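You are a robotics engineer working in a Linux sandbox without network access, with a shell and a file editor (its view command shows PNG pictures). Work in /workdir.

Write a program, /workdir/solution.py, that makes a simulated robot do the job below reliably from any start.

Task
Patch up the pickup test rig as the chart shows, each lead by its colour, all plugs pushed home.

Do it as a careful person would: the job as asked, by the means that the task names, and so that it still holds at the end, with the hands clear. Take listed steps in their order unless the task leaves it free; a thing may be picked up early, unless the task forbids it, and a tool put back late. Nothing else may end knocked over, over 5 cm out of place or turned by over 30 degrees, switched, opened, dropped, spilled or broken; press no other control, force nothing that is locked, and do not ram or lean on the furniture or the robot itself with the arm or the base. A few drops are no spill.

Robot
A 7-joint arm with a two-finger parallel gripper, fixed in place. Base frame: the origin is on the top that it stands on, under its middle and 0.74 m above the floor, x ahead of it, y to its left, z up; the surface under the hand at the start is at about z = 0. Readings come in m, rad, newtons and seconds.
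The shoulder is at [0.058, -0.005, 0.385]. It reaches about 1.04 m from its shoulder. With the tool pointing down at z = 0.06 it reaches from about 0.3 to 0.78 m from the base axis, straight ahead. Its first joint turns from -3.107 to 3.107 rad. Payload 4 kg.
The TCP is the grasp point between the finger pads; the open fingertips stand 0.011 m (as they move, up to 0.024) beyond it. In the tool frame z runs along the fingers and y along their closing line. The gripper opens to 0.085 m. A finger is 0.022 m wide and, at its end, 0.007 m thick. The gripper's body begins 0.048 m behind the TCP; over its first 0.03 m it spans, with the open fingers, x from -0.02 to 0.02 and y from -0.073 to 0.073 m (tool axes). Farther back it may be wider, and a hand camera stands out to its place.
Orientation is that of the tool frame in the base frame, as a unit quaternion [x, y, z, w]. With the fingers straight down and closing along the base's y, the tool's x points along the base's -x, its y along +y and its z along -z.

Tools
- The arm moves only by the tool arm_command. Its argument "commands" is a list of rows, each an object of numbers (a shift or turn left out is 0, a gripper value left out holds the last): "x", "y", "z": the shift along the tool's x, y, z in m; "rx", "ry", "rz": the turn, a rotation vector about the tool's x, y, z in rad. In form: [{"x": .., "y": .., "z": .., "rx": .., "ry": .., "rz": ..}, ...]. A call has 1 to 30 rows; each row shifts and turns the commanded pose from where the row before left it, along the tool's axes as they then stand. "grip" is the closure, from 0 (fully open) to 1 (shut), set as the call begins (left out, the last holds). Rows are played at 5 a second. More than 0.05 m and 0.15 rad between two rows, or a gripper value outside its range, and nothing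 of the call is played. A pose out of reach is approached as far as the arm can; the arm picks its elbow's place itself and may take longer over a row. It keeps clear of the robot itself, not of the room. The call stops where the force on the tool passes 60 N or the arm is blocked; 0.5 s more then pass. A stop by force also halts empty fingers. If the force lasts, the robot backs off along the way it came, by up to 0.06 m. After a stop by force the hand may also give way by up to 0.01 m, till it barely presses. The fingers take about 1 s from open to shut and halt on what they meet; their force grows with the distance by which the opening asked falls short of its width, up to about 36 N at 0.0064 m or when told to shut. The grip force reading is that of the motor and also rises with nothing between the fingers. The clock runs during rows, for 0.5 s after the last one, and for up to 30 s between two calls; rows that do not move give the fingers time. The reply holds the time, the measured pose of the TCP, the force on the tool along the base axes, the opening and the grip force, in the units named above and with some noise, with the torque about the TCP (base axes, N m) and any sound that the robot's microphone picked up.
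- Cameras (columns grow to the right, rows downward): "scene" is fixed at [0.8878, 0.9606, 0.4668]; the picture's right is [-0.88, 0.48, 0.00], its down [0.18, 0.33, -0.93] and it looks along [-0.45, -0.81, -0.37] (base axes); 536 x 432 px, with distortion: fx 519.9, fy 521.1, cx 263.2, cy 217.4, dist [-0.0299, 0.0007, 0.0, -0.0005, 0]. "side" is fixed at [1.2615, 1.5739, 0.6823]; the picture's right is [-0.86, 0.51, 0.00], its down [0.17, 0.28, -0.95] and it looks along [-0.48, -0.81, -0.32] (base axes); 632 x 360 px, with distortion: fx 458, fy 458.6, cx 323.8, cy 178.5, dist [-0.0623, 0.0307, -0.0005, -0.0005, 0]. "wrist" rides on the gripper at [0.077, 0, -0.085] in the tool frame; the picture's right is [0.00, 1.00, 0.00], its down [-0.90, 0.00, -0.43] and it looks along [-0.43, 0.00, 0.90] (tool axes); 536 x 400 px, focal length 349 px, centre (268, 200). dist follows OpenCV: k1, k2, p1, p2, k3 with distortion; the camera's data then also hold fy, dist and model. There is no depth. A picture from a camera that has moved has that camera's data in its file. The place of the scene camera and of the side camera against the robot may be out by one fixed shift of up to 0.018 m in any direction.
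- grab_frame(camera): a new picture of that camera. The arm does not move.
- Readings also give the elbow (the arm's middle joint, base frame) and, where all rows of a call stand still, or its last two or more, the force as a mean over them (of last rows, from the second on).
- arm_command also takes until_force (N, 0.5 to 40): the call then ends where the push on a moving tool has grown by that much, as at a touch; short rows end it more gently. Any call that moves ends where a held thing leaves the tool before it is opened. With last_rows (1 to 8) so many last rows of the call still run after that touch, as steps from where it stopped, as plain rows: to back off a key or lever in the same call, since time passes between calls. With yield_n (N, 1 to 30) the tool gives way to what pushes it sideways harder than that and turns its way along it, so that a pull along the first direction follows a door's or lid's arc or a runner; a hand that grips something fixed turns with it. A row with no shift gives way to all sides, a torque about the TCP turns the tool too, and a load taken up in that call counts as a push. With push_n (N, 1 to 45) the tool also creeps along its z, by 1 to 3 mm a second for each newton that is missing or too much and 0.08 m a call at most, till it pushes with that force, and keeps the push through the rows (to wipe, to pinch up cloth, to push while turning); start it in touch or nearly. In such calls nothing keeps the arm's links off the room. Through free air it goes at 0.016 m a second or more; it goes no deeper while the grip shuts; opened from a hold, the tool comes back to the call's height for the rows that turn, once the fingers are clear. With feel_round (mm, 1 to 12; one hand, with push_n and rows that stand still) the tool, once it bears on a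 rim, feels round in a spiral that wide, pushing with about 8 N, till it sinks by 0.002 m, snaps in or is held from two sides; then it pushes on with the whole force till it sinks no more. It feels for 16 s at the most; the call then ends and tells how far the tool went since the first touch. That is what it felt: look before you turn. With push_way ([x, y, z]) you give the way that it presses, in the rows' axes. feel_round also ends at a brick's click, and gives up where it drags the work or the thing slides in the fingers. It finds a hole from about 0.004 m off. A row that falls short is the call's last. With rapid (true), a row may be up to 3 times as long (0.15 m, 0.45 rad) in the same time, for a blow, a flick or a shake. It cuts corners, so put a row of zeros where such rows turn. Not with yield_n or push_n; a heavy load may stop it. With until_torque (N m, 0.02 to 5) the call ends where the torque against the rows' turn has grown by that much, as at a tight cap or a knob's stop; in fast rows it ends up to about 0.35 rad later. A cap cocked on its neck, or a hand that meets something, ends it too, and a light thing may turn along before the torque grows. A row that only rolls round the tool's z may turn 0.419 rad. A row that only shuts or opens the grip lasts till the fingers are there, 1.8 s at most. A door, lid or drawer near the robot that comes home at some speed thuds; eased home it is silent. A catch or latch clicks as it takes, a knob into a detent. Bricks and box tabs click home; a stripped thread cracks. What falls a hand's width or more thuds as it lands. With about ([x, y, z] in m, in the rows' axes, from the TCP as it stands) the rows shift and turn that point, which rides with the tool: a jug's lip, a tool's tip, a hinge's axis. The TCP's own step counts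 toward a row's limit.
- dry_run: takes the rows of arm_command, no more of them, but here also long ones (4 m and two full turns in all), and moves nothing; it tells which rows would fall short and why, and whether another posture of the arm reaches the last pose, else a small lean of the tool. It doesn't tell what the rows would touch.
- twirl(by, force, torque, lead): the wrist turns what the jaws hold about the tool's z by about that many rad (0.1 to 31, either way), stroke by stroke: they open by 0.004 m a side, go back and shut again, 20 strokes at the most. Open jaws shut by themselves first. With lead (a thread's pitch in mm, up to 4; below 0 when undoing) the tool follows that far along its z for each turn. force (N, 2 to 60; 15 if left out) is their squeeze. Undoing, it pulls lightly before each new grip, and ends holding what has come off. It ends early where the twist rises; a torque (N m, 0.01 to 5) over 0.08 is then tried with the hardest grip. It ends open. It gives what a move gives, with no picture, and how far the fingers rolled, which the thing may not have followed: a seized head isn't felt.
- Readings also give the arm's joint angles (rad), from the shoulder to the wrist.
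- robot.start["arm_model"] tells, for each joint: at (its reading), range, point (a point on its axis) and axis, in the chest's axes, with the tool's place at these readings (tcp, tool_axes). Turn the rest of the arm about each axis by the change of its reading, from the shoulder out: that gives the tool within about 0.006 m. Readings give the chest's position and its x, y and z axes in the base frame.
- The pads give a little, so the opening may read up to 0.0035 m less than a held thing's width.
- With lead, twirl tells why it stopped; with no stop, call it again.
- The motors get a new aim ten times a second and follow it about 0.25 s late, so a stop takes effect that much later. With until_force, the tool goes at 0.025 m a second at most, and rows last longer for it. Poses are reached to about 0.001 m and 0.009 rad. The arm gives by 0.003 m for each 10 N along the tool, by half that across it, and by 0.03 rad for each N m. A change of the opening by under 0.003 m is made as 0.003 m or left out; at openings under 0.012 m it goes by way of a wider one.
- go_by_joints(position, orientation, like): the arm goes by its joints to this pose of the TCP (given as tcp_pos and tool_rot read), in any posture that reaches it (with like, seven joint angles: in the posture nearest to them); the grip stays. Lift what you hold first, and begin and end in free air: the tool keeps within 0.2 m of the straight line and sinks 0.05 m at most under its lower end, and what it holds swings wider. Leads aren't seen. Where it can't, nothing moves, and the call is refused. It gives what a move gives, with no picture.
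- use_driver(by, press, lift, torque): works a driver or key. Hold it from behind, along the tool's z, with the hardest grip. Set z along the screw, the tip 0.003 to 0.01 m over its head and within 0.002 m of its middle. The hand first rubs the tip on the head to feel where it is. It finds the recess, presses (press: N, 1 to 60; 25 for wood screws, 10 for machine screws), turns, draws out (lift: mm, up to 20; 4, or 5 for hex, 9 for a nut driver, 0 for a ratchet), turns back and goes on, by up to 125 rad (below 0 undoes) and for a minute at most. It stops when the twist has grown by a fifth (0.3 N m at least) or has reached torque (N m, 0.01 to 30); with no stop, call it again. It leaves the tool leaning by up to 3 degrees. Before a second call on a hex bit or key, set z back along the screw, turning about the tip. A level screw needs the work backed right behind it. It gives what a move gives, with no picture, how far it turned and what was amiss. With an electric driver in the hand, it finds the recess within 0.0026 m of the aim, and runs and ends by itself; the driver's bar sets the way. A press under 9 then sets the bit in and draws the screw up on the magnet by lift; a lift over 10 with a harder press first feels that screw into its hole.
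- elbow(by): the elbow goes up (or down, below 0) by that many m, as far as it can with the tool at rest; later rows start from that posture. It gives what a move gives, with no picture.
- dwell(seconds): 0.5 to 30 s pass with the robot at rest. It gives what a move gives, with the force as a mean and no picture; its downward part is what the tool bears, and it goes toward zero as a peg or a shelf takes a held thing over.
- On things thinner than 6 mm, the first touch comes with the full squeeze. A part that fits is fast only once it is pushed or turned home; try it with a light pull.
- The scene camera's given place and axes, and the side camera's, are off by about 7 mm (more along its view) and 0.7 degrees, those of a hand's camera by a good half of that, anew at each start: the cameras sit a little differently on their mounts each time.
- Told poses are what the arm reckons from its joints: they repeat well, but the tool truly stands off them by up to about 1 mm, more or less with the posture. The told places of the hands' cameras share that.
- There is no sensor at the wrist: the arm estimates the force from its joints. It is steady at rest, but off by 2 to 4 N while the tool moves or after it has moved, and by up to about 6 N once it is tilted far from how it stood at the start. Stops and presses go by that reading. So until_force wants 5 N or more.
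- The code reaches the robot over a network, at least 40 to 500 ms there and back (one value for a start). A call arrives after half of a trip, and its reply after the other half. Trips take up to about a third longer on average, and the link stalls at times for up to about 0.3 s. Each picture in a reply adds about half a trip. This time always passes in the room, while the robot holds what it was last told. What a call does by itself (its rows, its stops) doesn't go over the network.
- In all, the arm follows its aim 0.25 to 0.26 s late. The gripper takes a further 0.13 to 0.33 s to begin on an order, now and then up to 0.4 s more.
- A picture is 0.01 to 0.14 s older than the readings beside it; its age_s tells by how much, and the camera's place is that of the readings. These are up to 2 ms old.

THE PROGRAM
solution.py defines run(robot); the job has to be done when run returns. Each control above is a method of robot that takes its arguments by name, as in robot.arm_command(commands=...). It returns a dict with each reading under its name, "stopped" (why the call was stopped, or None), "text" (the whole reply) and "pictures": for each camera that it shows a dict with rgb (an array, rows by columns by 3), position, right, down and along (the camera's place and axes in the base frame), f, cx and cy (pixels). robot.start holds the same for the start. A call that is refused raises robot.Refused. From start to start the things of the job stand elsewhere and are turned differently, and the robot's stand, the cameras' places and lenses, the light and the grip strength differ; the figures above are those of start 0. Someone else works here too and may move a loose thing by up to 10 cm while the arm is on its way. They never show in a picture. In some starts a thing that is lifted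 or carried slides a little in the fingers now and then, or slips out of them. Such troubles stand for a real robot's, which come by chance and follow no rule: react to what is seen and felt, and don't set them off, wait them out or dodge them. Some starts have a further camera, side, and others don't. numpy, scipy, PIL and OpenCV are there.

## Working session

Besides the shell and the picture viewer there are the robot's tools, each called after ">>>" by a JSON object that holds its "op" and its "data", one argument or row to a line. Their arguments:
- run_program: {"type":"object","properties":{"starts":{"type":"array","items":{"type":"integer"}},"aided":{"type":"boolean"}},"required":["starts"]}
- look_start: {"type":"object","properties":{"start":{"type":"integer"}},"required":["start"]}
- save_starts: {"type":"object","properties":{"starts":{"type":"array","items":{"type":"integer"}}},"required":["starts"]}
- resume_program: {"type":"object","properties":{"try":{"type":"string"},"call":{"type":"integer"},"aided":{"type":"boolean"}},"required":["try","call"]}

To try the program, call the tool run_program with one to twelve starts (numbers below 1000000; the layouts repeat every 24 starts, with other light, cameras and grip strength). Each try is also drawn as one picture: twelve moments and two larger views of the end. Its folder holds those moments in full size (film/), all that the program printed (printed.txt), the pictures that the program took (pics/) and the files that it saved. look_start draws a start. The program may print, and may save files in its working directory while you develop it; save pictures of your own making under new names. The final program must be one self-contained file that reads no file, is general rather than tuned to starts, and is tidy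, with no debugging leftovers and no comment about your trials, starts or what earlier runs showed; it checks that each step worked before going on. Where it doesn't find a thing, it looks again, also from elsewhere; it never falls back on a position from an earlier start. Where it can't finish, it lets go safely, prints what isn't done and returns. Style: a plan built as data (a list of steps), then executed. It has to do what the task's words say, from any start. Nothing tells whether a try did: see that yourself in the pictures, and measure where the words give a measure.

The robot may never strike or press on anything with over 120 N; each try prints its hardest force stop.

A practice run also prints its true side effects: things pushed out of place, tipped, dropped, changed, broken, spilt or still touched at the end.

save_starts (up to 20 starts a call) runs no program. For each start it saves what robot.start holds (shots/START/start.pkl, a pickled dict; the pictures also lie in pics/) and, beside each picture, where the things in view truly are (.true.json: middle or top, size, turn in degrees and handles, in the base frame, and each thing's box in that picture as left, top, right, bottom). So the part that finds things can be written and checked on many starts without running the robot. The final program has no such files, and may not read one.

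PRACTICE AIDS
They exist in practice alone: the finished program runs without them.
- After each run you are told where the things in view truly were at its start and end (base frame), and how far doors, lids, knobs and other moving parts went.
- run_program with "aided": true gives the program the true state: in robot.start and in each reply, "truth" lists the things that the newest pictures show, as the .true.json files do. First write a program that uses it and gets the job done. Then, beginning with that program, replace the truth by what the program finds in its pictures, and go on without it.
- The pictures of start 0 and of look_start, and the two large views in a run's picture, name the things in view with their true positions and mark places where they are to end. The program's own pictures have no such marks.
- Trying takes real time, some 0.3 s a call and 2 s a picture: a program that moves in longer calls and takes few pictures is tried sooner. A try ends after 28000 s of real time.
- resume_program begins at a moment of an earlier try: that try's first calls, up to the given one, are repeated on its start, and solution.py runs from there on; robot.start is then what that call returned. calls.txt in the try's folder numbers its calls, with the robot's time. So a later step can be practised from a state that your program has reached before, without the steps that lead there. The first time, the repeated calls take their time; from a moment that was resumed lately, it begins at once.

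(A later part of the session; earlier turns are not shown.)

```bash
cd /workdir && sed -n 1,340p src/p4.py
```

```text
# ---------------------------------------------------------------- the job

class Job:
    def __init__(self, robot):
        self.robot, self.arm = robot, Arm(robot)
        self.mount, self.wood = np.zeros(6), None
        self.rig = self.table = self.held = None
        self.wiring, self.spots, self.attempts = {}, {}, dict.fromkeys(HUES, 0)
        self.failures, self.layings, self.proud = [], [], set()

    # Looking and getting about.

    def frame(self, camera):
        return self.robot.grab_frame(camera=camera)["pictures"][camera]

    def picture(self):
        picture = Picture(self.frame("wrist"), self.mount, self.wood)
        self.wood = picture.wood
        return picture

    def view(self):
        picture = self.picture()
        picture.hide_fingers(self.arm.width())
        return picture

    def path(self, stops, start=None, allowed=None):
        """A clear path of joint angles through the stops, or None."""
        arm = self.arm
        path = arm.joints.path(arm.angles() if start is None else start, stops)
        if path is None:
            return None
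        poses, room = arm.joints.poses(path)
        clear = self.rig.clearance(poses, max(arm.opening, arm.width()))
        if (clear.min() < min(0.015, *(clear[[0, -1]] - 0.002))
                or room.min() < min(POLE_ROOM, *(room[[0, -1]] - 0.002))
                or poses[:, 2].min() < min(TRAVEL, *poses[[0, -1], 2]) - 0.015):
            return None
        return path if allowed is None or allowed(poses) else None

    def reach(self, goals, levels=None, allowed=None):
        """Go through free air to the first of the goals that can be reached.
        Returns its index, or None."""
        arm = self.arm
        for index, goal in enumerate(goals):
            near = np.linalg.norm((goal - arm.aim)[:2]) < 0.08
            if arm.joints.solve(goal) is not None:
                for stops in routes(arm.aim, goal, levels or (NEARBY if near else OVER_CORDS)):
                    if arm.go(self.path(stops, allowed=allowed)):
                        return index
        return None

    def travel(self, goals, levels=None, allowed=None):
        index = self.reach(goals, levels, allowed)
        if index is None:
            raise Trouble("no clear way leads there")
        return index

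    def nearest(self, pose):
        """The pose in each of its windings, the one with the least turning first."""
        return sorted(windings(pose), key=lambda other: abs(other[3] - self.arm.aim[3]))

    def stand_at(self, a, d, z, swing=0.0):
        """Face the rig from this place, turned by the swing; or as nearly so as the arm can."""
        poses = [within_reach(pose_of(self.rig.world([a, d * share, z]), hand_axes(self.rig.yaw)))
                 for share in (1.0, 0.7, 0.4)]
        self.travel([within_twist(goal + [0, 0, 0, swing + more, 0, 0])
                     for pose in poses for more in (0.0, -0.4, 0.4) for goal in self.nearest(pose)])

    def scan(self, points, height, enough, views):
        """Look at these points of the table, view by view, until enough() or all are seen."""
        for _ in range(views):
            goals = table_views(self.rig, points, height, self.arm.aim)[:12] if len(points) else []
            if self.reach(goals) is None:
                break
            self.table.update(self.view())
            if enough():
                return True
            points = points[~self.table.at(points, self.table.fresh)]
        return False

    # The rig and the chart.

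    def look_round(self):
        """The rig's rough place; the hand turns about for as long as the pictures leave doubt."""
        arm = self.arm
        fixed = [camera for camera in self.robot.start["pictures"] if camera != "wrist"]
        pictures = [self.view()] + [Picture(self.frame(camera)) for camera in fixed]
        place, match = find_rig(pictures)
        arm.follow([shifted(arm.aim, UP * (OVERHEAD - arm.aim[2]))], step=0.03)
        for _ in range(5):
            if match > 0.7:
                break
            arm.go(arm.joints.path(arm.angles(), self.nearest(arm.aim - [0, 0, 0, 1.2, 0, 0])[:1]))
            pictures.append(self.view())
            place, match = find_rig(pictures)
        if match < 0.45:
            raise Trouble("the rig was not found")
        return place

    def locate_rig(self):
        """Find the rig roughly, and go above it until a picture from there agrees."""
        self.mount = np.zeros(6)
        place = self.look_round()
        for _ in range(3):
            self.rig, expected = Rig(*place), place
            self.stand_at(0, -0.02, OVERHEAD)
            place, match = find_rig([self.view()])
            off = place - expected
            if match < 0.55:
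                break
            if np.hypot(*off[:2]) < 0.05 and abs(wrap(off[2])) < 0.3:
                self.rig = Rig(*place)
                return self.measure_rig()
        raise Trouble("the rig is not where it seemed to be")

    def measure_rig(self):
        """Find the rig's exact place, and the camera's on the hand, from the sockets."""
        rig, sightings = self.rig, []
        for *place, swing in ((0.0, 0.06, 0.2, 0.0), (-0.12, 0.06, 0.11, -0.6),
                              (0.12, 0.06, 0.11, 0.6), (0.0, 0.13, OVERHEAD, 0.0)):
            self.stand_at(*place, swing)
            picture = self.view()
            if not sightings:
                fit_socket_row(picture, rig)
            holes = sight_holes(picture, rig, 0.005)
            if len(holes) > 2:
                sightings.append((picture, holes))
                self.mount, misfit = calibrate(sightings, rig)
        sighted = {index for _, holes in sightings for index in holes}
        if len(sightings) < 3 or misfit > 2 or not sighted >= {0, len(SOCKET_A) - 1}:
            raise Trouble("the sockets could not be measured")
        self.table = Table(rig)
        for picture, _ in sightings[::-1]:
            picture.set_mount(self.mount)
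            self.table.update(picture)

    def read_chart(self):
        """Read the chart from a view of all that it may be, or from closer ones aimed at it."""
        middle = 0.0
        for half in (0.33, 0.22, 0.26):
            self.travel(chart_views(self.rig, middle, half, self.arm.aim))
            picture = self.view()
            self.wiring = read_chart(picture, self.rig) or {}
            if self.wiring:
                return
            middle = chart_middle(picture, self.rig)
        raise Trouble("the chart could not be read")

    def survey(self):
        def unseen():
            return spots[self.table.at(spots) == Table.UNSEEN]

        spots = self.table.spots()
        self.scan(unseen(), 0.47, lambda: len(unseen()) < 0.06 * len(spots), views=5)

    def open_sockets(self, colour):
        return [socket for socket in self.wiring[colour] if socket not in self.rig.filled]

    def filled_socket(self, colour):
        """The socket that has one of the lead's plugs in it, or None."""
        return next((socket for socket in self.wiring[colour] if socket in self.rig.filled), None)

    # Taking a plug.

    def search(self, colour):
        """Look for the lead's loose plugs, first where they were left and then everywhere."""
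        def found():
            return len(self.table.of_colour(colour)) > 0

        table, socket = self.table, self.filled_socket(colour)
        left = self.spots.get(colour)
        if left is not None and self.scan(table.spots(left, 0.13), 0.36, found, views=2):
            return True
        spots = table.spots(None if socket is None else self.rig.socket(socket), CORD + 0.12)
        return self.scan(spots, 0.47, found, views=5) or self.scan(spots, 0.3, found, views=9)

    def choose_grasp(self, colour):
        """The best grasp of what is known of the lead, or None. A loose lead whose plugs lie
        badly is taken by its cord, near one end."""
        def best_of(plugs):
            grasps = list(filter(None, (best_grasp(table, plug, sockets) for plug in plugs)))
            for grasp in grasps:
                gaps = np.array([np.linalg.norm(grasp.plug.middle - spot)
                                 for spot in self.failures])
                grasp.cost += 2 * np.sum(gaps < 0.025) - 0.4 * self.is_below(grasp.plug)
            return sorted(grasps, key=lambda grasp: grasp.cost)[:1]

        def drawbacks(piece):
            from_end = np.linalg.norm(table.to_plug(colour, piece.middle))
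            return (awkwardness(self.rig, piece.middle[None])[0] + 8 * abs(from_end - 0.065)
                    + np.linalg.norm((piece.middle - self.arm.aim[:3])[:2])
                    - 0.3 * self.is_below(piece))

        table, sockets = self.table, self.open_sockets(colour)
        grasps = best_of(table.of_colour(colour))
        if len(sockets) == 2 and not (grasps and grasps[0].cost < 1.9):
            grasps += best_of(sorted(table.cord_pieces(colour), key=drawbacks)[:15:3])
        grasp = min(grasps, key=lambda grasp: grasp.cost, default=None)
        return grasp if grasp and grasp.cost < HOPELESS else None

    def is_below(self, plug):
        """Did the last picture show it, from close by?"""
        fresh = plug in self.table.latest or self.table.at(plug.middle, self.table.fresh)
        return bool(fresh and np.linalg.norm(plug.middle - self.arm.aim[:3]) < 0.12)

    def close_in(self, colour):
        """Hover over a plug of the lead until a fresh picture confirms a grasp of it.
        Returns the grasp, or None if nothing of the lead lies so that it can be taken."""
        arm, lost = self.arm, False
        self.table.outdate()
        for _ in range(9):
            if not (lost or self.table.of_colour(colour)):
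                lost = not self.search(colour)
            grasp = self.choose_grasp(colour)
            if grasp is None:
                break
            self.spots[colour], hovers = grasp.plug.middle, self.hovers(grasp)
            off = min((hover - arm.aim for hover in hovers), key=lambda off: abs(off[3]))
            if (self.is_below(grasp.plug) and np.linalg.norm(off[:3]) < 0.025
                    and np.linalg.norm(off[3:]) < 0.35):
                grasp.pose[3] = arm.aim[3] + wrap(grasp.pose[3] - arm.aim[3])
                return grasp
            arm.grip(OPENINGS[0])
            if self.reach(hovers) is None:
                self.failures.append(grasp.plug.middle)
            else:
                self.table.update(self.view())
        return None

    def hovers(self, grasp):
        """The windings of the pose above a grasp; for a second plug, those that leave no loop."""
        hovers, sockets = self.nearest(hover_of(grasp.pose)), self.open_sockets(grasp.plug.colour)
        if len(sockets) == 1 and grasp.direct:
            pair = self.filled_socket(grasp.plug.colour), sockets[0]
            ends = windings(insertions(self.rig, grasp, sockets[0])[0][1])
            hovers.sort(key=lambda hover: round(min(
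                swing_cost(self.rig, pair, hover, end) for end in ends)))
        return hovers

    def touch_down(self, pose):
        """Come down along the fingers until they touch; returns how far short of the pose."""
        arm, down = self.arm, axes_of(pose)[:, 2]
        arm.follow([drawn_back(pose, 0.03), drawn_back(pose, 0.014)])
        for _ in range(2):
            arm.press((drawn_back(pose, -0.004) - arm.aim)[:3], force=7)
            gap = (pose - arm.pose())[:3] @ down
            if gap < 0.0025:
                break
        return gap

    def take(self, grasp):
        """Set the fingertips down on the table on both sides of the plug, and grip it."""
        arm = self.arm
        self.failures.append(grasp.plug.middle)
        arm.grip(grasp.opening)
        if self.touch_down(grasp.pose) > 0.007:
            raise Trouble("something lies in the fingers' way")
        grasp.note_hold(arm.pose())
        self.close_on(grasp)
        arm.follow([hover_of(grasp.pose)])
        self.check_hold()
        if grasp.direct:
            grasp.correct(self.picture())
        self.failures.clear()

    def close_on(self, grasp):
        self.arm.grip(0.0)
        self.check_hold(grasp)
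        self.held = grasp
        self.table.forget(grasp.plug.colour)

    def check_hold(self, grasp=None):
        """The opening must suit what is held; the pads give, so it may read a little less."""
        if not -0.003 < self.arm.width() - 2 * (grasp or self.held).plug.radius < 0.0018:
            raise Trouble("the plug is not in the fingers as it should be")

    def drag_out(self, colour):
        """Drag a lead that cannot be taken where it lies into the open."""
        arm, options = self.arm, drags(self.table, colour)
        if not options:
            raise Trouble("the lead is not seen anywhere within reach")
        arm.grip(0.0)
        pose, step = options[self.travel([hover_of(pose) for pose, _ in options])]
        self.table.forget(colour)
        self.touch_down(pose)
        arm.press(step, force=15, step=0.004)
        self.spots[colour] = arm.aim[:3]
        arm.follow([hover_of(arm.aim)])

    def take_at_socket(self, socket, out=0.0):
        """Grip a plug that stands in its socket. The fingertips come down close to the face and
        go well past the plug, which clears a cord that may be caught in front of it."""
        arm, rig, way = self.arm, self.rig, heading(self.rig.yaw)
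        options = []
        for tilt, past in itertools.product((0.0, 0.09, 0.17, 0.35, -0.17), (0.011, 0.003)):
            plug = Plug(rig.filled[socket], UP * (BODY_RADIUS + past), way)
            grasp = Grasp(plug, tilt, 0.0, 0.034, RELEASE)
            options += [(cost + abs(tilt - 0.12) - 60 * past, grasp,
                         shifted(pose, (PIN - out) * way))
                        for cost, pose in insertions(rig, grasp, socket)]
        if not options:
            raise Trouble("the plug cannot be reached in its socket")
        _, grasp, pose = min(options, key=lambda option: option[0])
        arm.grip(RELEASE + 0.002)
        self.travel(self.nearest(hover_of(pose)))
        pose[3] = arm.aim[3] + wrap(pose[3] - arm.aim[3])
        hand = hand_points(arm.opening) @ axes_of(pose).T + pose[:3]
        gap = rig.solid_distance(hand).min() - 0.0015
        arm.follow([shifted(pose, gap * way + 0.035 * UP)])
        arm.press(-0.035 * UP, force=10, step=0.003)
        arm.follow([shifted(arm.aim, -gap * way)])
        arm.grip(0.0)
        self.check_hold(grasp)
        grasp.plug.tip = rig.socket(socket, out - PIN)
        grasp.note_hold(arm.pose())
        return grasp

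    def unplug(self, socket):
        """Take the lead by its plug in this socket, and draw that out."""
        arm, grasp = self.arm, self.take_at_socket(socket)
        self.proud.add(socket)
        if arm.press(-0.04 * heading(self.rig.yaw), force=35, step=0.003):
            raise Trouble("the plug does not come out")
        self.close_on(grasp)
        self.note_empty(socket)
        arm.follow([drawn_back(arm.aim, 0.05)])
        grasp.correct(self.picture())

    def note_empty(self, socket):
        self.table.forget(self.rig.filled.pop(socket))
        self.proud.discard(socket)

    # Carrying.

    def hang(self):
        """Lift the held plug until the lead hangs free."""
        arm, rig = self.arm, self.rig
        spots = self.table.spots()
```

```bash
cd /workdir && sed -n 340,660p src/p4.py
```

```text
        spots = self.table.spots()
        tops = shifted(np.r_[HANG * UP, arm.aim[3], 0, 0], spots)
        costs = (np.linalg.norm((spots - arm.aim[:3])[:, :2], axis=1)
                 + 0.2 * ramp(-rig.distance(spots + 0.08 * UP), -0.09, 0)
                 + 0.2 * ramp(-reach_margin(tops), 0, 0.15))
        self.travel(within_twist(within_reach(tops[np.argsort(costs)[:40:4]])), DIRECT)

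    def lay(self, layings):
        """Let the hanging plug land at a spot, on the held one's way down to a pose.
        Takes the first of the pairs (spot, pose) that works; returns its index, or None."""
        def hangs_clear(poses):
            below = poses[:, None, :3] - (STRETCHED + 0.01) * UP + ring
            return self.rig.solid_distance(below).min() > 0 and stand_distance(below).min() > -0.03

        arm, barred = self.arm, []
        ring = 0.08 * np.array([heading(yaw) for yaw in np.arange(8) * np.pi / 4])
        for index, (spot, end) in enumerate(layings):
            if any(np.linalg.norm(spot - other) < 0.06 for other in barred):
                continue
            above, *arc = laying_legs(self.held, spot, end)
            start = arm.joints.solve(above)
            if start is not None and self.path(arc, start) is not None:
                arrived = (arm.go(self.path([above], allowed=hangs_clear))
                           or self.reach([above], OVER_ALL) is not None)
                if arrived and arm.go(self.path(arc)):
                    return index
                barred.append(spot)
        return None

    def lay_towards_socket(self):
        """Lay the hanging plug down in the open on the held one's way to a socket.
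        Returns the socket and the pose at its mouth."""
        def tried_before(socket, way):
            return sum(other == socket and way @ used > 0.9 for other, used in self.layings)

        rig, colour = self.rig, self.held.plug.colour
        ways_in = {socket: insertions(rig, self.held, socket)[:2] for socket in self.wiring[colour]}
        options = [(cost + extra + tried_before(socket, way) + 0.03 * abs(end[3] - self.arm.aim[3]),
                    socket, way, end)
                   for cost, socket, way in landings(self.table, self.wiring[colour])
                   for extra, insertion in ways_in[socket] for end in windings(insertion)]
        options = sorted(options, key=lambda option: option[0])[:60]
        index = self.lay((rig.socket(socket, PLUG_END) * [1, 1, 0] + TOUCH_DOWN * way,
                          approach_of(rig, end)) for _, socket, way, end in options)
        if index is None:
            raise Trouble("there is no place to lay the lead")
        _, socket, way, end = options[index]
        self.layings.append((socket, way))
        self.spots[colour] = rig.socket(socket, PLUG_END) + LAID * way
        return socket, end

    def slack(self):
        """A test of poses: whether the held plug leaves the cord slack to the plugged one."""
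        def span(poses):
            boots = poses[..., :3] + axes_of(poses) @ (grasp.tip - PLUG_END * grasp.way)
            return np.linalg.norm(boots - anchor, axis=-1)

        grasp, anchor = self.held, self.anchor()
        if anchor is None:
            return None
        limit = max(CORD - 0.04, span(self.arm.aim) + 0.008)
        return lambda poses: span(poses).max() < limit

    def anchor(self):
        """Where the held lead's cord leaves its other plug, if that sits in its socket."""
        socket = self.filled_socket(self.held.plug.colour)
        return None if socket is None else self.rig.socket(socket, PLUG_END - PIN)

    def swing_to_socket(self, socket):
        """Bring the second plug near its socket; returns the socket and the pose at its mouth."""
        rig, pair = self.rig, (self.filled_socket(self.held.plug.colour), socket)
        options = [(cost + 2 * swing_cost(rig, pair, self.arm.aim, end), end)
                   for cost, insertion in insertions(rig, self.held, socket)[:3]
                   for end in windings(insertion)]
        ends = [end for _, end in sorted(options, key=lambda option: option[0])]
        index = self.travel([approach_of(rig, end) for end in ends], LEASHED, self.slack())
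        return socket, ends[index]

    def put_down(self):
        """Lay the held plug on an open part of the table; a loose lead is stretched out."""
        grasp, anchor = self.held, self.anchor()
        if anchor is None:
            self.hang()
        poses = [pose for pose in resting_poses(self.table, grasp, self.arm.aim, anchor)
                 if self.rig.clearance([pose, hover_of(pose)], RELEASE).min() > 0.01]
        hovers = [hover_of(pose) for pose in poses]
        if anchor is None:
            ways = [heading(bearing(axes_of(pose) @ grasp.way)) for pose in poses]
            index = self.lay((pose[:3] * [1, 1, 0] - TOUCH_DOWN * way, hover)
                             for pose, way, hover in zip(poses, ways, hovers))
            index = self.travel(hovers) if index is None else index
        else:
            index = self.travel(hovers, ((0.09, 0.09), (0.14, 0.09)), self.slack())
        self.touch_down(poses[index])
        self.let_go()
        self.table.update(self.view())

    def lower(self):
        """Bring the held plug down to the table nearby, however the lead comes to lie."""
        arm, spots = self.arm, self.table.spots()
        costs = (np.linalg.norm((spots - arm.aim[:3])[:, :2], axis=1)
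                 + 0.2 * awkwardness(self.rig, spots))
        lows = shifted(np.r_[0.04 * UP, arm.aim[3], 0, 0], spots[np.argsort(costs)[:80:4]])
        self.travel(within_twist(within_reach(lows)), DIRECT, self.slack())
        self.let_go()

    def let_go(self):
        arm = self.arm
        if self.held is not None:
            self.spots[self.held.plug.colour], self.held = arm.aim[:3], None
        arm.relax()
        arm.grip(max(RELEASE, arm.opening))
        if arm.aim[2] < TRAVEL:
            arm.follow([drawn_back(arm.aim, HOVER)], step=0.015)

    # Plugging in.

    def pin_at(self, socket):
        """The held pin's tip in the rig's axes, counted from the socket's mouth."""
        pose = self.arm.pose()
        return self.rig.axes @ (pose[:3] + axes_of(pose) @ self.held.tip - self.rig.socket(socket))

    def insert(self, socket, pose):
        """Feel for the socket with the pin, at the likeliest places first, and go into it."""
        arm, rig, way = self.arm, self.rig, heading(self.rig.yaw)
        offsets = grid(np.arange(-10, 11), [0], np.arange(-14, 15)) * 0.0005
        chance = np.exp(-0.5 * ((offsets / [0.0012, 1, 0.002]) ** 2).sum(1))
        catch = np.exp(-(np.linalg.norm(offsets[:, None] - offsets, axis=-1) / 0.0018) ** 4)
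        self.check_hold()
        arm.follow([shifted(pose, rise * UP - STAND_OFF * way) for rise in (0.025, 0.0)])
        for _ in range(7):
            self.check_hold()
            self.held.correct(self.picture())
            options = [(cost + 2 * np.linalg.norm((other - pose)[4:]), other)
                       for cost, other in insertions(rig, self.held, socket)]
            if not options:
                raise Trouble("the plug has turned too far in the fingers")
            pose = min(options, key=lambda option: option[0])[1]
            pose[3] = arm.aim[3] + wrap(pose[3] - arm.aim[3])
            offset = offsets[(catch @ chance).argmax()] @ rig.axes
            arm.settle(shifted(pose, offset - STAND_OFF * way))
            arm.heard = ""
            arm.press((STAND_OFF + 0.022) * way, force=13)
            pin = self.pin_at(socket)
            if "snap" in arm.heard or pin[1] < -0.0045:
                rig.filled[socket], self.held = self.held.plug.colour, None
                return
            chance *= 1 - 0.9 * catch[np.linalg.norm(offsets - pin * [1, 0, 1], axis=1).argmin()]
            arm.follow([shifted(arm.pose(), -(STAND_OFF + 0.003) * way)])
        raise Trouble("the pin does not find its socket")

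    def push_home(self, socket, grasp=None):
        """Push the gripped plug until it snaps in, let go, and look how it sits. If its grasp
        is given and the fingers slide, they go on to push it by its shoulder."""
        arm, way = self.arm, heading(self.rig.yaw)
        self.proud.add(socket)
        if "snap" not in arm.heard:
            arm.press(0.028 * way, force=24)
        if "snap" not in arm.heard and grasp is not None:
            arm.relax()
            self.check_hold(grasp)
            grasp.correct(self.picture())
            behind = (grasp.tip - BODY_END * grasp.way - [-0.012, 0, 0.015]) * [1, 0, 1]
            arm.grip(0.0155)
            arm.follow([shifted(arm.aim, axes_of(arm.aim) @ behind)])
            arm.grip(0.0)
            arm.press(0.032 * way, force=35)
        self.let_go()
        if "snap" in arm.heard:
            self.proud.discard(socket)
        out = self.seat_in(self.picture(), socket)
        if out is not None and (socket in self.proud or out < np.inf):
            self.note_seat(socket, out)

    def seat_in(self, picture, socket):
        """By how much a plug stands out of its socket: infinitely if the socket is seen to be
        empty, None if the picture doesn't tell."""
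        out = seat_of(picture, self.rig, socket, self.rig.filled[socket])
        if out is None and find_hole(picture, self.rig, socket, 0.002) is not None:
            return np.inf
        return out

    def note_seat(self, socket, out):
        if out == np.inf:
            self.note_empty(socket)
        elif out < HOME:
            self.proud.discard(socket)
        else:
            self.proud.add(socket)

    def check_seats(self, sockets):
        """Look at the plugs in these neighbouring sockets, twice if need be, and push home
        those that stand out."""
        seats = {}
        for d, z in ((0.02, 0.16), (0.01, 0.13)):
            self.stand_at(SOCKET_A[sockets].mean(), d, z)
            picture = self.view()
            for socket in sockets:
                out = self.seat_in(picture, socket)
                if out is not None:
                    seats[socket] = min(out, seats.get(socket, np.inf))
            if all(seats.get(socket, np.inf) < HOME for socket in sockets):
                break
        for socket, out in seats.items():
            self.note_seat(socket, out)
        for socket in self.proud.intersection(sockets):
            grasp = self.take_at_socket(socket, seats.get(socket, 0.003))
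            self.arm.heard = ""
            self.push_home(socket, grasp)

    def is_stuck(self, socket):
        """Push a plug home if it stands out; tells whether it still does."""
        if socket in self.proud:
            self.check_seats([socket])
        return socket in self.proud

    # The steps of the plan.

    def plug_in(self, colour, count):
        """Go on until this many of the lead's plugs are home."""
        while True:
            stuck = next(filter(self.is_stuck, self.wiring[colour]), None)
            if stuck is None and len(self.open_sockets(colour)) <= 2 - count:
                return
            self.attempts[colour] += 1
            if self.attempts[colour] > ATTEMPTS:
                raise Trouble("the lead has been tried too often")
            if stuck is not None:
                self.unplug(stuck)
            elif grasp := self.close_in(colour):
                self.take(grasp)
            elif self.filled_socket(colour) is not None:
                self.unplug(self.filled_socket(colour))
            else:
                self.drag_out(colour)
                continue
            sockets = self.open_sockets(colour)
            if not self.held.direct:
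                self.put_down()
                continue
            if len(sockets) == 2:
                self.hang()
                self.check_hold()
                socket, pose = self.lay_towards_socket()
            else:
                socket, pose = self.swing_to_socket(*sockets)
            self.insert(socket, pose)
            self.push_home(socket)

    def inspect(self):
        for group in np.arange(len(SOCKET_A)).reshape(3, -1).tolist():
            sockets = [socket for socket in group if socket in self.rig.filled]
            if sockets:
                self.check_seats(sockets)

    def retire(self):
        self.stand_at(0, 0.05, 0.3)

    def recover(self):
        """Get the hand empty and clear after a step has gone wrong."""
        for release in (self.put_down, self.lower):
            if self.held is not None and self.arm.width() > CORD_RADIUS / 2:
                with contextlib.suppress(*SETBACKS):
                    return release()
        with contextlib.suppress(*SETBACKS):
            self.let_go()

    def unfinished(self):
        """The leads that have a plug out, or not quite home."""
        return [colour for colour, sockets in self.wiring.items()
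                if self.open_sockets(colour) or self.proud.intersection(sockets)]


# ---------------------------------------------------------------- the plan

# A plan is a list of steps, and a step is the name of one of Job's methods with its arguments.
OPENING_PLAN = [("locate_rig",), ("read_chart",), ("survey",)]
CLOSING_PLAN = [("retire",)]
ESSENTIAL = ("locate_rig", "read_chart")


def patching_plan(job):
    """Each lead's first and second plug, and then a look at them all."""
    order = order_of_leads(job.table, job.wiring)
    return [("plug_in", colour, count) for colour in order for count in (1, 2)] + [("inspect",)]


def attempt(job, name, *arguments):
    """Do one step, in up to TRIES goes; tells whether it worked."""
    for _ in range(TRIES):
        try:
            getattr(job, name)(*arguments)
            return True
        except SETBACKS as setback:
            print(name, *arguments, "-", setback)
            job.recover()
    return False


def execute(job, plan):
    """Do the steps in turn. Gives up, and returns False, where an essential one fails."""
    for step in plan:
        if not attempt(job, *step) and step[0] in ESSENTIAL:
            return False
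    return True


def run(robot):
    job = Job(robot)
    if not execute(job, OPENING_PLAN):
        print("Not done: no lead is plugged in.")
        return
    plan = patching_plan(job)
    for _ in range(ROUNDS):
        execute(job, plan)
        left = job.unfinished()
        if not left:
            break
    execute(job, CLOSING_PLAN)
    print(f"Not done: {', '.join(left)}." if left else "All leads are plugged in.")
```

```bash
cd /workdir && cat src/p2.py
```

```text
# ---------------------------------------------------------------- pictures

# Colours as (log red/green, log green/blue), counted from the colour of the table's wood.
HUES = {"white": (-0.18, -0.31), "red": (0.83, -0.21), "yellow": (0.0, 0.72),
        "blue": (-0.58, -0.89), "green": (-0.73, 0.15), "purple": (0.32, -1.04)}
WOOD = np.array([5.0, 0.22, 0.38])


def ramp(value, low, high):
    return np.clip((value - low) / (high - low), 0, 1)


def tones_of(rgb):
    """Log brightness and the two log colour ratios."""
    c = np.log(rgb.astype(np.float32) + 12)
    return np.stack([c.mean(-1), c[..., 0] - c[..., 1], c[..., 1] - c[..., 2]], -1)


def wood_tone(tones):
    """The tone of the lit table among these, or None if too little of it is there."""
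    light, red, yellow = tones.T
    tones = tones[(red < 1.2 * yellow) & (red > 0.25 * yellow) & (red + yellow > 0.3)
                  & (light > 4.0)]
    if len(tones) < 60:
        return None
    low, high = np.percentile(tones[:, 0], [40, 90])
    tones = tones[(tones[:, 0] >= low) & (tones[:, 0] <= high)]
    warmth = tones[:, 1] + tones[:, 2]
    return np.median(tones[warmth > 0.75 * np.percentile(warmth, 90)], 0)


class Picture:
    """One picture. mount is the camera's error (shift and turn in its own axes), wood the
    table's tone in the same camera's picture before."""

    def __init__(self, data, mount=None, wood=None):
        self.rgb = np.asarray(data["rgb"])
        self.size = np.array(self.rgb.shape[1::-1])
        self.focal = np.array([data["f"], data.get("fy", data["f"])])
        self.centre = np.array([data["cx"], data["cy"]]) - 0.5
        self.dist = np.asarray(data.get("dist", np.zeros(5)), float)
        self.told = (np.asarray(data["position"], float),
                     np.array([data["right"], data["down"], data["along"]], float).T)
        self.set_mount(np.zeros(6) if mount is None else mount)
        self.hidden = np.zeros(self.rgb.shape[:2], np.uint8)
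        tones = tones_of(self.rgb)
        table = grid(np.arange(-0.2, 0.9, 0.01), np.arange(-0.7, 0.8, 0.01), [0.0])
        radius = np.hypot(table[:, 0], table[:, 1])
        table = table[(radius > 0.2) & (radius < (0.65 if wood is None else 0.95))]
        samples = self.sample(tones, table[self.shows(table)])
        if wood is not None and self.position[2] < 0.35:
            samples = samples[(np.abs(samples - wood)[:, 1:] < (0.08, 0.12)).all(1)]
        self.wood = next(tone for tone in (wood_tone(samples), wood, WOOD) if tone is not None)
        self.tones = (tones - self.wood).astype(np.float32)
        self.maps = {}

    def set_mount(self, mount):
        self.position = self.told[0] + self.told[1] @ mount[:3]
        self.axes = self.told[1] @ turn(*mount[3:])

    def tool(self):
        """The tool's position and axes when a hand camera's picture was taken."""
        axes = self.told[1] @ CAMERA_AXES.T
        return self.told[0] - axes @ CAMERA_AT, axes

    def project(self, points):
        seen = (points - self.position) @ self.axes
        flat = seen[..., :2] / np.maximum(seen[..., 2:], 1e-4)
        r2 = np.minimum((flat ** 2).sum(-1, keepdims=True), 1.5)
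        return flat * (1 + r2 * (self.dist[0] + r2 * self.dist[1])) * self.focal + self.centre

    def sample(self, image, points):
        """The image's values where these points appear."""
        pixels = np.clip(self.project(points), -1, self.size).astype(np.float32).reshape(-1, 2)
        count = len(pixels)
        pixels = np.pad(pixels, ((0, 1024 - count % 1024), (0, 0))).reshape(-1, 1024, 2)
        values = cv2.remap(image, pixels, None, cv2.INTER_LINEAR, borderMode=cv2.BORDER_REPLICATE)
        return values.reshape(-1, *image.shape[2:])[:count].reshape(
            points.shape[:-1] + image.shape[2:])

    def shows(self, points):
        pixels = self.project(points)
        inside = ((pixels >= 1) & (pixels <= self.size - 2)).all(-1)
        return inside & (self.sample(self.hidden, points) == 0)

    def cover(self, points, margin=3):
        """The part of the picture that a convex solid with these points covers."""
        mask = np.zeros_like(self.hidden)
        points = points[(points - self.position) @ self.axes[:, 2] > 0.015]
        if len(points) > 2:
            hull = cv2.convexHull(np.clip(self.project(points), -9000, 9000).astype(np.int32))
            cv2.fillConvexPoly(mask, hull, 255)
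        return cv2.dilate(mask, np.ones((2 * margin + 1,) * 2, np.uint8))

    def hide_fingers(self, opening):
        position, axes = self.tool()
        finger = finger_points(opening)
        for side, (low, high) in itertools.product((1, -1), ((-0.02, 0.03), (-0.07, -0.012))):
            part = finger[(finger[:, 2] > low) & (finger[:, 2] < high)] * [1, side, 1]
            if high < 0:
                part[:, 1] = side * np.maximum(np.abs(part[:, 1]), opening / 2 * 0.6)
            self.hidden |= self.cover(part @ axes.T + position, margin=10)

    def colour(self, name):
        """How much each pixel looks like a lead's colour, "black" or "slate", from 0 to 1."""
        if name not in self.maps:
            light, hue = self.tones[..., 0], self.tones[..., 1:]
            if name == "slate":
                share = (ramp(-hue.sum(-1), 0.22, 0.42) * ramp(-light, 0.0, 0.2)
                         * ramp(light, -1.4, -1.0))
            elif name == "black":
                vivid = np.max([self.colour(c) for c in HUES if c != "white"], 0)
                share = ramp(-light, 0.35, 0.85) * (1 - vivid)
            else:
                size = np.hypot(*HUES[name])
                way = np.array(HUES[name]) / size
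                along, across = hue @ way, np.abs(hue @ [-way[1], way[0]])
                if name == "white":
                    share = ramp(along, 0.14, 0.27) * ramp(-across, -0.15, -0.08)
                    share *= ramp(light, -0.4, -0.1) * ramp(-along, -0.65, -0.5)
                else:
                    share = ramp(along, 0.18 + 0.12 * size, 0.18 + 0.4 * size)
                    share *= ramp(0.45 * along - across, -0.05, 0.05)
            self.maps[name] = share.astype(np.float32)
        return self.maps[name]


# ---------------------------------------------------------------- the rig

def rig_looks():
    """Points on and round the rig, the way they face, and a weight: above 0 where the rig's
    slate colour should be, below 0 where it should not."""
    span, top, up = np.linspace, [RIG_HEIGHT], (0, 0, 1)
    parts = [(grid(span(-0.215, 0.215, 14), [-0.004], top), up, 1),
             (grid(span(-0.11, 0.215, 10), [-0.102], top), up, 1),
             (grid([0.19, 0.216], span(-0.09, -0.02, 4), top), up, 1),
             (grid([-0.11, -0.037, 0.037, 0.108], [-0.035, -0.06], top), up, 1),
             (grid([-0.148], span(-0.08, -0.035, 4), [0.1]), up, 1),
             (grid([-0.0736, 0.0, 0.0736], [-0.05], [0.09, 0.097]), up, -2),
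             (grid([0.138, 0.15], [-0.045], top), up, -2),
             (grid([-0.21, -0.19], span(-0.08, -0.035, 3), [0.1]), up, -1.5),
             (grid(span(-0.21, 0.21, 12), [0], [0.02, 0.075]), (0, 1, 0), -0.5),
             (grid(span(-0.21, 0.21, 12), [0.005], top), (0, 1, 2), -1),
             (grid(span(-0.1, 0.21, 8), [-0.113], top), (0, 1, 2), -1),
             (grid([-0.227], span(-0.1, -0.01, 4), top), (1, 0, 0.5), -1.5),
             (grid([0.227], span(-0.1, -0.01, 4), top), (-1, 0, 0.5), -1.5),
             (grid([-0.22], [-0.02, -0.09], [0.02, 0.06]), (-1, 0, 0), 1),
             (grid([0.22], [-0.02, -0.09], [0.02, 0.06]), (1, 0, 0), 1),
             (grid([-0.25], span(-0.1, 0, 4), [0]), (-1, 0, 0), -1),
             (grid([0.25], span(-0.1, 0, 4), [0]), (1, 0, 0), -1)]
    return np.array([(*point, *way, weight) for points, way, weight in parts for point in points])


def rig_match(picture, places):
    """How well the picture agrees with the rig standing at each place (x, y, yaw), up to 1."""
    looks, axes = rig_looks(), rig_axes(places[:, 2])
    points = looks[:, :3] @ axes + (places * [1, 1, 0])[:, None]
    sight = unit(picture.position - points)
    counted = looks[:, 6] * ((sight * (looks[:, 3:6] @ axes)).sum(-1) > 0.1) * picture.shows(points)
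    slate = picture.sample(picture.colour("slate"), points)
    dark, light = np.maximum(counted, 0), np.maximum(-counted, 0)
    return ((slate * dark).sum(1) / (dark.sum(1) + 8)
            - ((slate * light).sum(1) + 4) / (light.sum(1) + 8))


def climb(score, starts, steps):
    """Improve each start on ever finer grids; returns the places and their scores."""
    places = np.atleast_2d(starts)
    offsets = grid(*[np.arange(-2, 3)] * places.shape[1])
    offsets = offsets[np.argsort(np.abs(offsets).sum(1), kind="stable")]
    for step in steps:
        tried = places[:, None] + offsets * step
        scores = score(tried.reshape(-1, places.shape[1])).reshape(len(places), -1)
        places = tried[np.arange(len(places)), scores.argmax(1)]
    return places, scores.max(1)


def find_rig(pictures):
    """The rig's place (x, y, yaw) that agrees best with the pictures, and how well it does."""
    def match(places):
        spine = grid(SOCKET_A, [-RIG_DEPTH / 2], [SOCKET_Z]) @ rig_axes(places[:, 2])
        has_room = stand_distance(spine + (places * [1, 1, 0])[:, None]).min(1) > 0
        return has_room * sum(np.maximum(rig_match(picture, places), 0) for picture in pictures)

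    def score(places):
        parts = np.array_split(places, 1 + len(places) // 3000)
        return np.concatenate([match(part) for part in parts])

    tops = grid(np.arange(-0.3, 0.85, 0.02), np.arange(-0.7, 0.85, 0.02), [RIG_HEIGHT])
    radius = np.hypot(tops[:, 0], tops[:, 1])
    tops = tops[(radius > 0.22) & (radius < 0.85)]
    slate = sum(picture.shows(tops)
                * picture.sample(cv2.blur(picture.colour("slate"), (7, 7)), tops)
                for picture in pictures)
    places = np.array([[*(top - heading(yaw) * RIG_DEPTH / 2)[:2], yaw]
                       for top in tops[np.argsort(-slate)[:600]]
                       for yaw in np.arange(48) * np.pi / 24])
    steps = [np.array([s, s, 4 * s]) for s in (0.008, 0.004, 0.002, 0.001)]
    places, scores = climb(score, places[np.argsort(-score(places))[:30]], steps)
    return places[scores.argmax()], scores.max()


def spot_contrast(picture, rig, points):
    """How much darker than a ring round it each point of the rig's face is."""
    angles = np.arange(8) * np.pi / 4
    ring = 0.0045 * np.c_[np.cos(angles), np.zeros(8), np.sin(angles)] @ rig.axes
    light = np.ascontiguousarray(picture.tones[..., 0])
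    around = np.sort(picture.sample(light, points[..., None, :] + ring), -1)
    return around[..., 1] - picture.sample(light, points)


def fit_socket_row(picture, rig):
    """Move the rig a little, and the camera along its view, to where the sockets show best as
    dark spots."""
    span, scores = np.arange(-0.017, 0.0175, 0.001), []
    origins = rig.world(grid(span, span, [0]))
    tried = grid(np.arange(-0.015, 0.016, 0.005), rig.yaw + np.arange(-0.08, 0.081, 0.005))
    for depth, yaw in tried:
        picture.set_mount(np.r_[0, 0, depth, 0, 0, 0])
        holes = origins[:, None] + grid(SOCKET_A, [0], [SOCKET_Z]) @ rig_axes(yaw)
        contrast = spot_contrast(picture, rig, holes) * picture.shows(holes)
        scores.append(np.clip(contrast, -0.1, 0.4).sum(1))
    best, origin = np.unravel_index(np.argmax(scores), np.shape(scores))
    depth, yaw = tried[best]
    picture.set_mount(np.r_[0, 0, depth, 0, 0, 0])
    rig.place(*origins[origin, :2], yaw)


def find_hole(picture, rig, index, reach):
    """An empty socket's middle, looked for within reach of where it should be; or None."""
    span = np.arange(-reach, reach + 1e-6, 0.0005)
    points = rig.socket(index) + grid(span, [0], span) @ rig.axes
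    contrast = spot_contrast(picture, rig, points)
    if contrast.max() < 0.22:
        return None
    middle, light = points[contrast.argmax()], np.ascontiguousarray(picture.tones[..., 0])
    patch = grid(np.linspace(-1, 1, 21), [0], np.linspace(-1, 1, 21))
    patch = 0.004 * patch[np.linalg.norm(patch, axis=1) <= 1] @ rig.axes
    for _ in range(3):
        values = picture.sample(light, middle + patch)
        weight = np.maximum(0.6 * np.percentile(values, 80) + 0.4 * values.min() - values, 0)
        middle = middle + weight @ patch / (weight.sum() + 1e-9)
    return middle


def sight_holes(picture, rig, reach):
    """The pixel of each empty socket that the picture shows."""
    found = {}
    for index in range(len(SOCKET_A)):
        around = rig.socket(index) + grid([-0.008, 0.008], [0], [-0.008, 0.008]) @ rig.axes
        if index not in rig.filled and picture.shows(around).all():
            middle = find_hole(picture, rig, index, reach)
            if middle is not None:
                found[index] = picture.project(middle)
    return found


def calibrate(sightings, rig):
    """Fit the rig's place and the camera's mount to sightings [(picture, {socket: pixel})]."""
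    def misfit(values):
        rig.place(*values[6:9])
        sway = values[9:].reshape(-1, 3)
        errors = [values[:3] / 0.003, values[3:6] / 0.006, sway.ravel() / 0.0005]
        for (picture, pixels), shift in zip(sightings, sway):
            picture.set_mount(values[:6])
            holes = np.array([rig.socket(index) for index in pixels]) + shift
            errors.append((picture.project(holes) - list(pixels.values())).ravel() / 0.25)
        return np.concatenate(errors)

    first = np.r_[np.zeros(6), rig.origin[:2], rig.yaw, np.zeros(3 * len(sightings))]
    values = least_squares(misfit, first, x_scale=0.001).x
    values = least_squares(misfit, values, x_scale=0.001, loss="soft_l1", f_scale=2).x
    return values[:6], np.sqrt(np.mean(misfit(values) ** 2))


# ---------------------------------------------------------------- the chart

def chart_points(rig, along, up):
    """Points on the chart's leaning sheet, along the rig and up from the sheet's foot."""
    up, along = np.meshgrid(up, along, indexing="ij")
    return rig.world(np.stack([along, -0.17 - 0.42 * up, 0.07 + 0.91 * up], -1))


def chart_middle(picture, rig):
    """Where along the rig the middle of the chart's coloured lines appears."""
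    along = np.arange(-0.4, 0.4, 0.002)
    points = chart_points(rig, along, np.arange(0.13, 0.22, 0.002))
    share = sum(picture.sample(picture.colour(colour), points)
                for colour in HUES if colour != "white")
    lines = along[(share * picture.shows(points)).mean(0) > 0.15]
    return (lines.min() + lines.max()) / 2 if len(lines) else 0.0


def read_chart(picture, rig):
    """Which two sockets each colour joins, from the chart's row of dots; None if unclear."""
    points = chart_points(rig, np.arange(-0.4, 0.4, 0.001), np.arange(0.3, 0.14, -0.001))
    seen, dots = picture.shows(points), []
    for colour in HUES:
        if colour != "white":
            share = picture.sample(picture.colour(colour), points) * seen
            fill = cv2.GaussianBlur(share, (0, 0), 4.5, borderType=cv2.BORDER_CONSTANT)
            for _ in range(2):
                row, column = np.unravel_index(fill.argmax(), fill.shape)
                if fill[row, column] < 0.45:
                    return None
                dots.append((column, row, colour))
                cv2.circle(fill, (int(column), int(row)), 25, 0, -1)
    columns, rows, colours = zip(*sorted(dots))
    line = np.polyfit(columns, rows, 1)
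    gaps = np.diff(columns)
    slots = np.r_[0, np.cumsum(np.round(gaps / np.median(gaps)))].astype(int)
    spacing = np.polyfit(slots, columns, 2)
    if (np.abs(np.polyval(line, columns) - rows).max() > 5 or slots[-1] >= len(SOCKET_A)
            or np.abs(np.polyval(spacing, slots) - columns).max() > 4 or len(set(slots)) < 10):
        return None

    # The white dots are outlines. They fill the gaps, and as many slots at the ends as are left.
    light = picture.sample(np.ascontiguousarray(picture.tones[..., 0]), points)
    circle = np.exp(1j * np.arange(16) * np.pi / 8)

    def outlined(slot):
        column = np.polyval(spacing, slot)
        middles = grid(np.arange(-4, 5), np.arange(-4, 5)) @ [1, 1j]
        middles = middles + column + 1j * np.polyval(line, column)
        radii = np.polyval(np.polyder(spacing), slot) * np.array([0.08, 0.32, 0.18, 0.2, 0.22])
        spots = middles[:, None] + radii[:, None, None] * circle
        values = ndimage.map_coordinates(light, [spots.imag, spots.real], order=1, mode="nearest")
        return np.percentile(values[:2].min(0) - values[2:].min(0), 35, axis=1).max()

    fits = [min(outlined(k - first) for k in range(len(SOCKET_A)) if k - first not in slots)
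            for first in range(len(SOCKET_A) - slots[-1])]
    first = int(np.argmax(fits))
    if fits[first] < 0.04 + 1.5 * max([0.0] + sorted(fits)[:-1]):
        return None
    named = dict(zip(slots + first, colours))
    return {colour: [k for k in range(len(SOCKET_A)) if named.get(k, "white") == colour]
            for colour in HUES}


# ---------------------------------------------------------------- the leads

def plug_looks():
    """Points (x, y, height of the surface) on a plug's body, beside it, ahead, on its boot."""
    body = grid(-np.linspace(PIN + 0.0013, BODY_END - 0.0022, 9), np.linspace(-0.0042, 0.0042, 5))
    body = np.c_[body, np.sqrt(BODY_RADIUS ** 2 - body[:, 1] ** 2)]
    beside = grid(-np.linspace(PIN + 0.002, BODY_END - 0.002, 6), [-0.007, 0.007], [0.0])
    ahead = grid([-PIN + 0.0015, -PIN + 0.004], [-0.0035, 0.0035], [0.0043])
    boot = grid(-np.linspace(BODY_END + 0.0015, PLUG_END - 0.001, 4), [-0.0015, 0.0015], [0.003])
    return body, beside, ahead, boot


def plug_shares(picture, colour, tips, ways):
    """For plugs with these tips and ways: the colour on, beside and ahead of the body, and
    the black of the boot. Each is a share from 0 to 1."""
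    sight = picture.position - (tips - 0.028 * ways)
    ahead = (sight * ways).sum(-1, keepdims=True)
    front = sight - ahead * ways
    front /= np.linalg.norm(front, axis=-1, keepdims=True)
    shares = []
    for part, (points, name) in enumerate(zip(plug_looks(), (colour, colour, colour, "black"))):
        up = np.where(ahead > 0, -front, front) if part == 2 else front
        axes = np.stack([ways, np.cross(front, ways), up], 1)
        shares.append(picture.sample(picture.colour(name), points @ axes + tips[:, None]).mean(1))
    return np.array(shares)


def plug_score(shares):
    return np.array([1.0, -0.35, -0.3, 0.6]) @ shares


class Plug:
    """A plug: its colour, its pin's tip, and the way that it points. A piece of cord that is
    to be gripped counts as a thin plug."""

    def __init__(self, colour, tip, way, radius=BODY_RADIUS):
        self.colour, self.tip, self.way, self.radius = colour, tip, way, radius
        self.middle = tip - way * (PIN + BODY_END) / 2


def fit_lying_plugs(picture, colour, middles):
    """The plugs of this colour that lie on the table near these middles."""
    def lines(places):
        ways = np.c_[np.cos(places[:, 2]), np.sin(places[:, 2]), np.zeros(len(places))]
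        return places * [1, 1, 0] + UP * BODY_RADIUS + ways * (PIN + BODY_END) / 2, ways

    def score(places):
        return plug_score(plug_shares(picture, colour, *lines(places)))

    starts = []
    for middle in middles:
        tried = np.array([[*(middle + heading(yaw) * slide)[:2], yaw]
                          for yaw in np.arange(32) * np.pi / 16 for slide in (-0.007, 0, 0.007)])
        starts.append(tried[score(tried).argmax()])
    steps = [np.array([s, s, 40 * s]) for s in (0.002, 0.001, 0.0004)]
    places, scores = climb(score, starts, steps)
    tips, ways = lines(places)
    body, beside, _, boot = plug_shares(picture, colour, tips, ways)
    plugs = []
    for k in np.argsort(-scores):
        plug = Plug(colour, tips[k], ways[k])
        whole = picture.shows(tips[k] - np.outer([PIN, 0.03, PLUG_END], ways[k])).all()
        if whole and body[k] > 0.6 and boot[k] > 0.3 and beside[k] < 0.65 and scores[k] > 0.8:
            if all(np.linalg.norm(plug.middle - other.middle) > 0.0095 for other in plugs):
                plugs.append(plug)
    return plugs


def body_ends(picture, colour, tip, way):
    """For a plug that should have this tip and way: by how much the front and the rear end of
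    its body appear shifted along it, and how sharp they are."""
    tint = unit(np.array([0.5 if colour == "white" else 0.15, *HUES[colour]]))
    side = unit(np.cross(picture.position - tip, way))
    axes = np.array([way, side, np.cross(way, side)])
    shifts = np.arange(-0.009, 0.009, 0.0001)
    rim = np.array([-0.0035, -0.0028, 0.0028, 0.0035])
    front = np.c_[np.full(4, 0.0005 - PIN), rim, np.sqrt(BODY_RADIUS ** 2 - rim ** 2)]
    rear = grid([-BODY_END - 0.0002], [-0.001, 0.0, 0.001], [0.0042])
    found = []
    for edge, inward in ((front, -1), (rear, 1)):
        points = tip + edge @ axes + shifts[:, None, None] * way
        steps = sum(picture.sample(picture.tones, points + inward * gap * way).mean(1)
                    - picture.sample(picture.tones, points - inward * gap * way).mean(1)
                    for gap in (0.0003, 0.0007, 0.0012)) / 3
        if edge is front and colour == "white":
            # A shadow on the body changes its brightness, but not its hue.
            steps[:, 0] = np.minimum(np.abs(steps[:, 0]),
                                     3 * np.maximum(steps[:, 1:] @ tint[1:], 0))
        found.append((shifts[(steps @ tint).argmax()], (steps @ tint).max()))
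    return np.array(found).T


def seat_of(picture, rig, socket, colour):
    """By how much a plug of this colour stands out of the socket; None if it isn't seen."""
    skews, outs = grid(np.arange(-0.3, 0.31, 0.02), np.arange(0, 0.0125, 0.001)).T
    ways = np.c_[np.cos(rig.yaw + skews), np.sin(rig.yaw + skews), 0 * skews]
    tips = rig.socket(socket) + ways * (PIN - outs)[:, None]
    shares = plug_shares(picture, colour, tips, ways)
    best = (shares[0] - 0.35 * shares[1] + 0.6 * shares[3]).argmax()
    (_, shift), (_, sharpness) = body_ends(picture, colour, tips[best], ways[best])
    return outs[best] - shift if shares[0, best] > 0.4 and sharpness > 0.1 else None


def side_offset(picture, tip, way):
    """How far to its left a held plug appears, from the mirror line of its boot."""
    side = unit(np.cross(picture.position - tip, way))
    light = np.ascontiguousarray(picture.tones[..., 0])
    shifts = np.arange(-0.002, 0.00201, 0.00005)
    half = grid(-np.linspace(BODY_END - 0.008, BODY_END + 0.006, 15), np.linspace(0.001, 0.011, 26))
    middles = tip + half[:, :1] * way + shifts[:, None, None] * side
    left, right = (picture.sample(light, middles + sign * half[:, 1:] * side) for sign in (1, -1))
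    likeness = [np.corrcoef(np.diff(a), np.diff(b))[0, 1] for a, b in zip(left, right)]
    return shifts[np.argmax(likeness)] * side


class Table:
    """What was last seen on the table round the rig, in cells along the rig's a and d."""

    CELL = 0.0015
    UNSEEN, BARE, OTHER = 0, 1, 2
    CODES = {colour: 3 + k for k, colour in enumerate(HUES)}

    def __init__(self, rig):
        self.rig, self.plugs = rig, []
        a, d = np.arange(-0.63, 0.63, self.CELL), np.arange(-0.26, 0.47, self.CELL)
        self.corner = np.array([a[0], d[0]])
        self.points = rig.world(grid(a, d, [0.003])).reshape(len(a), len(d), 3)
        self.free = rig.distance(self.points) > -0.002
        self.cells = np.zeros((len(a), len(d)), np.uint8)
        self.outdate()

    def outdate(self):
        """Nothing counts as just seen any more."""
        self.latest, self.fresh = [], np.zeros(self.cells.shape, bool)

    def at(self, points, layer=None):
        index = np.rint((self.rig.local(points)[..., :2] - self.corner) / self.CELL).astype(int)
        index = np.clip(index, 0, np.array(self.cells.shape) - 1)
        return (self.cells if layer is None else layer)[index[..., 0], index[..., 1]]

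    def hide_solids(self, picture):
        span = np.linspace
        case = grid(span(-RIG_HALF, RIG_HALF, 12), [-RIG_DEPTH, 0], [0, RIG_HEIGHT])
        pickups = grid([-0.216, -0.12], [-0.092, -0.014], [0.104])
        chart = grid(span(-0.27, 0.27, 12), [-0.14, -0.33], [0, 0.1])
        plate = grid(span(-0.09, 0.12, 6), span(-0.14, 0.21, 8), [0.06, 0.108])
        column = grid([0.01, 0.11], [-0.05, 0.05], span(0.1, 0.45, 12))
        for solid in (*map(self.rig.world, (case, pickups, chart)), plate, column):
            picture.hidden |= picture.cover(solid, margin=1)

    def update(self, picture):
        """Take in a hand camera's picture. latest are the plugs in it, fresh the cells."""
        self.hide_solids(picture)
        sight = picture.position - self.points
        seen = self.free & picture.shows(self.points)
        seen &= np.linalg.norm(sight, axis=-1) < min(0.62, 2.2 * picture.position[2])
        tones = picture.sample(cv2.GaussianBlur(picture.tones, (0, 0), 0.8), self.points)
        woody = (np.abs(tones[..., 1]) < 0.14) & (np.abs(tones[..., 2]) < 0.24)
        cells = np.where(woody & (tones[..., 0] > -0.95), self.BARE, self.OTHER)
        found = []
        for colour, code in self.CODES.items():
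            share = picture.sample(picture.colour(colour), self.points) * seen
            cells[share > 0.4] = code
            thick = cv2.GaussianBlur(share, (0, 0), 0.004 / self.CELL)
            peaks = np.argwhere((thick > 0.56) & (thick == ndimage.maximum_filter(thick, 7)))
            peaks = peaks[np.argsort(-thick[tuple(peaks.T)])[:40]]
            if len(peaks):
                found += fit_lying_plugs(picture, colour, self.points[tuple(peaks.T)])
        self.cells[seen] = cells[seen]
        found = [plug for plug in found if not self.is_plugged(plug, picture)]
        self.latest, self.fresh = found, ndimage.binary_erosion(seen | ~self.free, iterations=8)
        self.plugs = found + [
            old for old in self.plugs if not self.at(old.middle, self.fresh) and not any(
                new.colour == old.colour and np.linalg.norm(new.middle - old.middle) < 0.02
                for new in found)]

    def is_plugged(self, plug, picture):
        """Is this only the image of a plug that sits in a socket?"""
        pixel = picture.project(plug.middle)
        size = picture.focal[0] / np.linalg.norm(plug.middle - picture.position)
        return any(np.linalg.norm(picture.project(self.rig.socket(index, 0.0135)) - pixel)
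                   < 0.012 * size for index, colour in self.rig.filled.items()
                   if colour == plug.colour)

    def of_colour(self, colour):
        return [plug for plug in self.plugs if plug.colour == colour]

    def cord_pieces(self, colour):
        """The straight pieces of a lead's cord, each pointing towards the nearest plug."""
        points, pieces = self.points[self.cells == self.CODES[colour]], []
        for middle in points[::10]:
            near = points[np.linalg.norm(points - middle, axis=1) < 0.018]
            if len(near) > 25:
                spread, ways = np.linalg.eigh(np.cov(near.T))
                if spread[1] < 0.0022 ** 2 and spread[2] > 0.009 ** 2:
                    way = ways[:, 2] * (1 if ways[:, 2] @ self.to_plug(colour, middle) >= 0 else -1)
                    pieces.append(Plug(colour, near.mean(0) + way * (PIN + BODY_END) / 2,
                                       way, CORD_RADIUS))
        return pieces

    def to_plug(self, colour, point):
        """The step from a point to the middle of the lead's nearest known plug."""
        return min((plug.middle - point for plug in self.of_colour(colour)),
                   key=np.linalg.norm, default=np.zeros(3))

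    def forget(self, colour):
        """The lead has been moved."""
        self.plugs = [plug for plug in self.plugs if plug.colour != colour]
        own = ndimage.binary_dilation(self.cells == self.CODES[colour], iterations=6)
        self.cells[own & np.isin(self.cells, (self.OTHER, self.CODES[colour]))] = self.BARE

    def lies_over(self, upper, lower):
        """The share of their crossings at which one lead lies over the other."""
        def near(colour):
            labels, _ = ndimage.label(self.cells == self.CODES[colour], np.ones((3, 3)))
            long = (np.bincount(labels.ravel())[labels] > 45) & (labels > 0)
            return ndimage.binary_dilation(long, iterations=3)

        labels, crossings = ndimage.label(near(upper) & near(lower))
        count = 0
        for middle in ndimage.center_of_mass(labels > 0, labels, range(1, crossings + 1)):
            a, d = np.rint(middle).astype(int)
            core = self.cells[a - 1:a + 2, d - 1:d + 2]
            count += (core == self.CODES[upper]).sum() > (core == self.CODES[lower]).sum()
        return count / max(crossings, 1)

    def spots(self, middle=None, radius=0.0):
        """Points spread over the open table, or over its part round a middle."""
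        spots = self.rig.world(grid(np.arange(-0.56, 0.57, 0.02),
                                    np.arange(-0.12, 0.41, 0.02), [0]))
        spots = spots[self.rig.distance(spots + 0.005 * UP) > 0.01]
        if middle is None:
            return spots
        return spots[np.linalg.norm((spots - middle)[:, :2], axis=1) < radius]

    def room(self):
        """For each cell, how far it is to anything but bare table."""
        taken = ndimage.binary_opening(self.cells == self.OTHER, iterations=2)
        taken |= (self.cells > self.OTHER) | (self.cells == self.UNSEEN) | ~self.free
        for socket in self.rig.filled:
            taken |= np.linalg.norm(self.points - self.rig.socket(socket, 0.08), axis=-1) < 0.08
        taken[[0, -1]] = taken[:, [0, -1]] = True
        return ndimage.distance_transform_edt(~taken) * self.CELL
```

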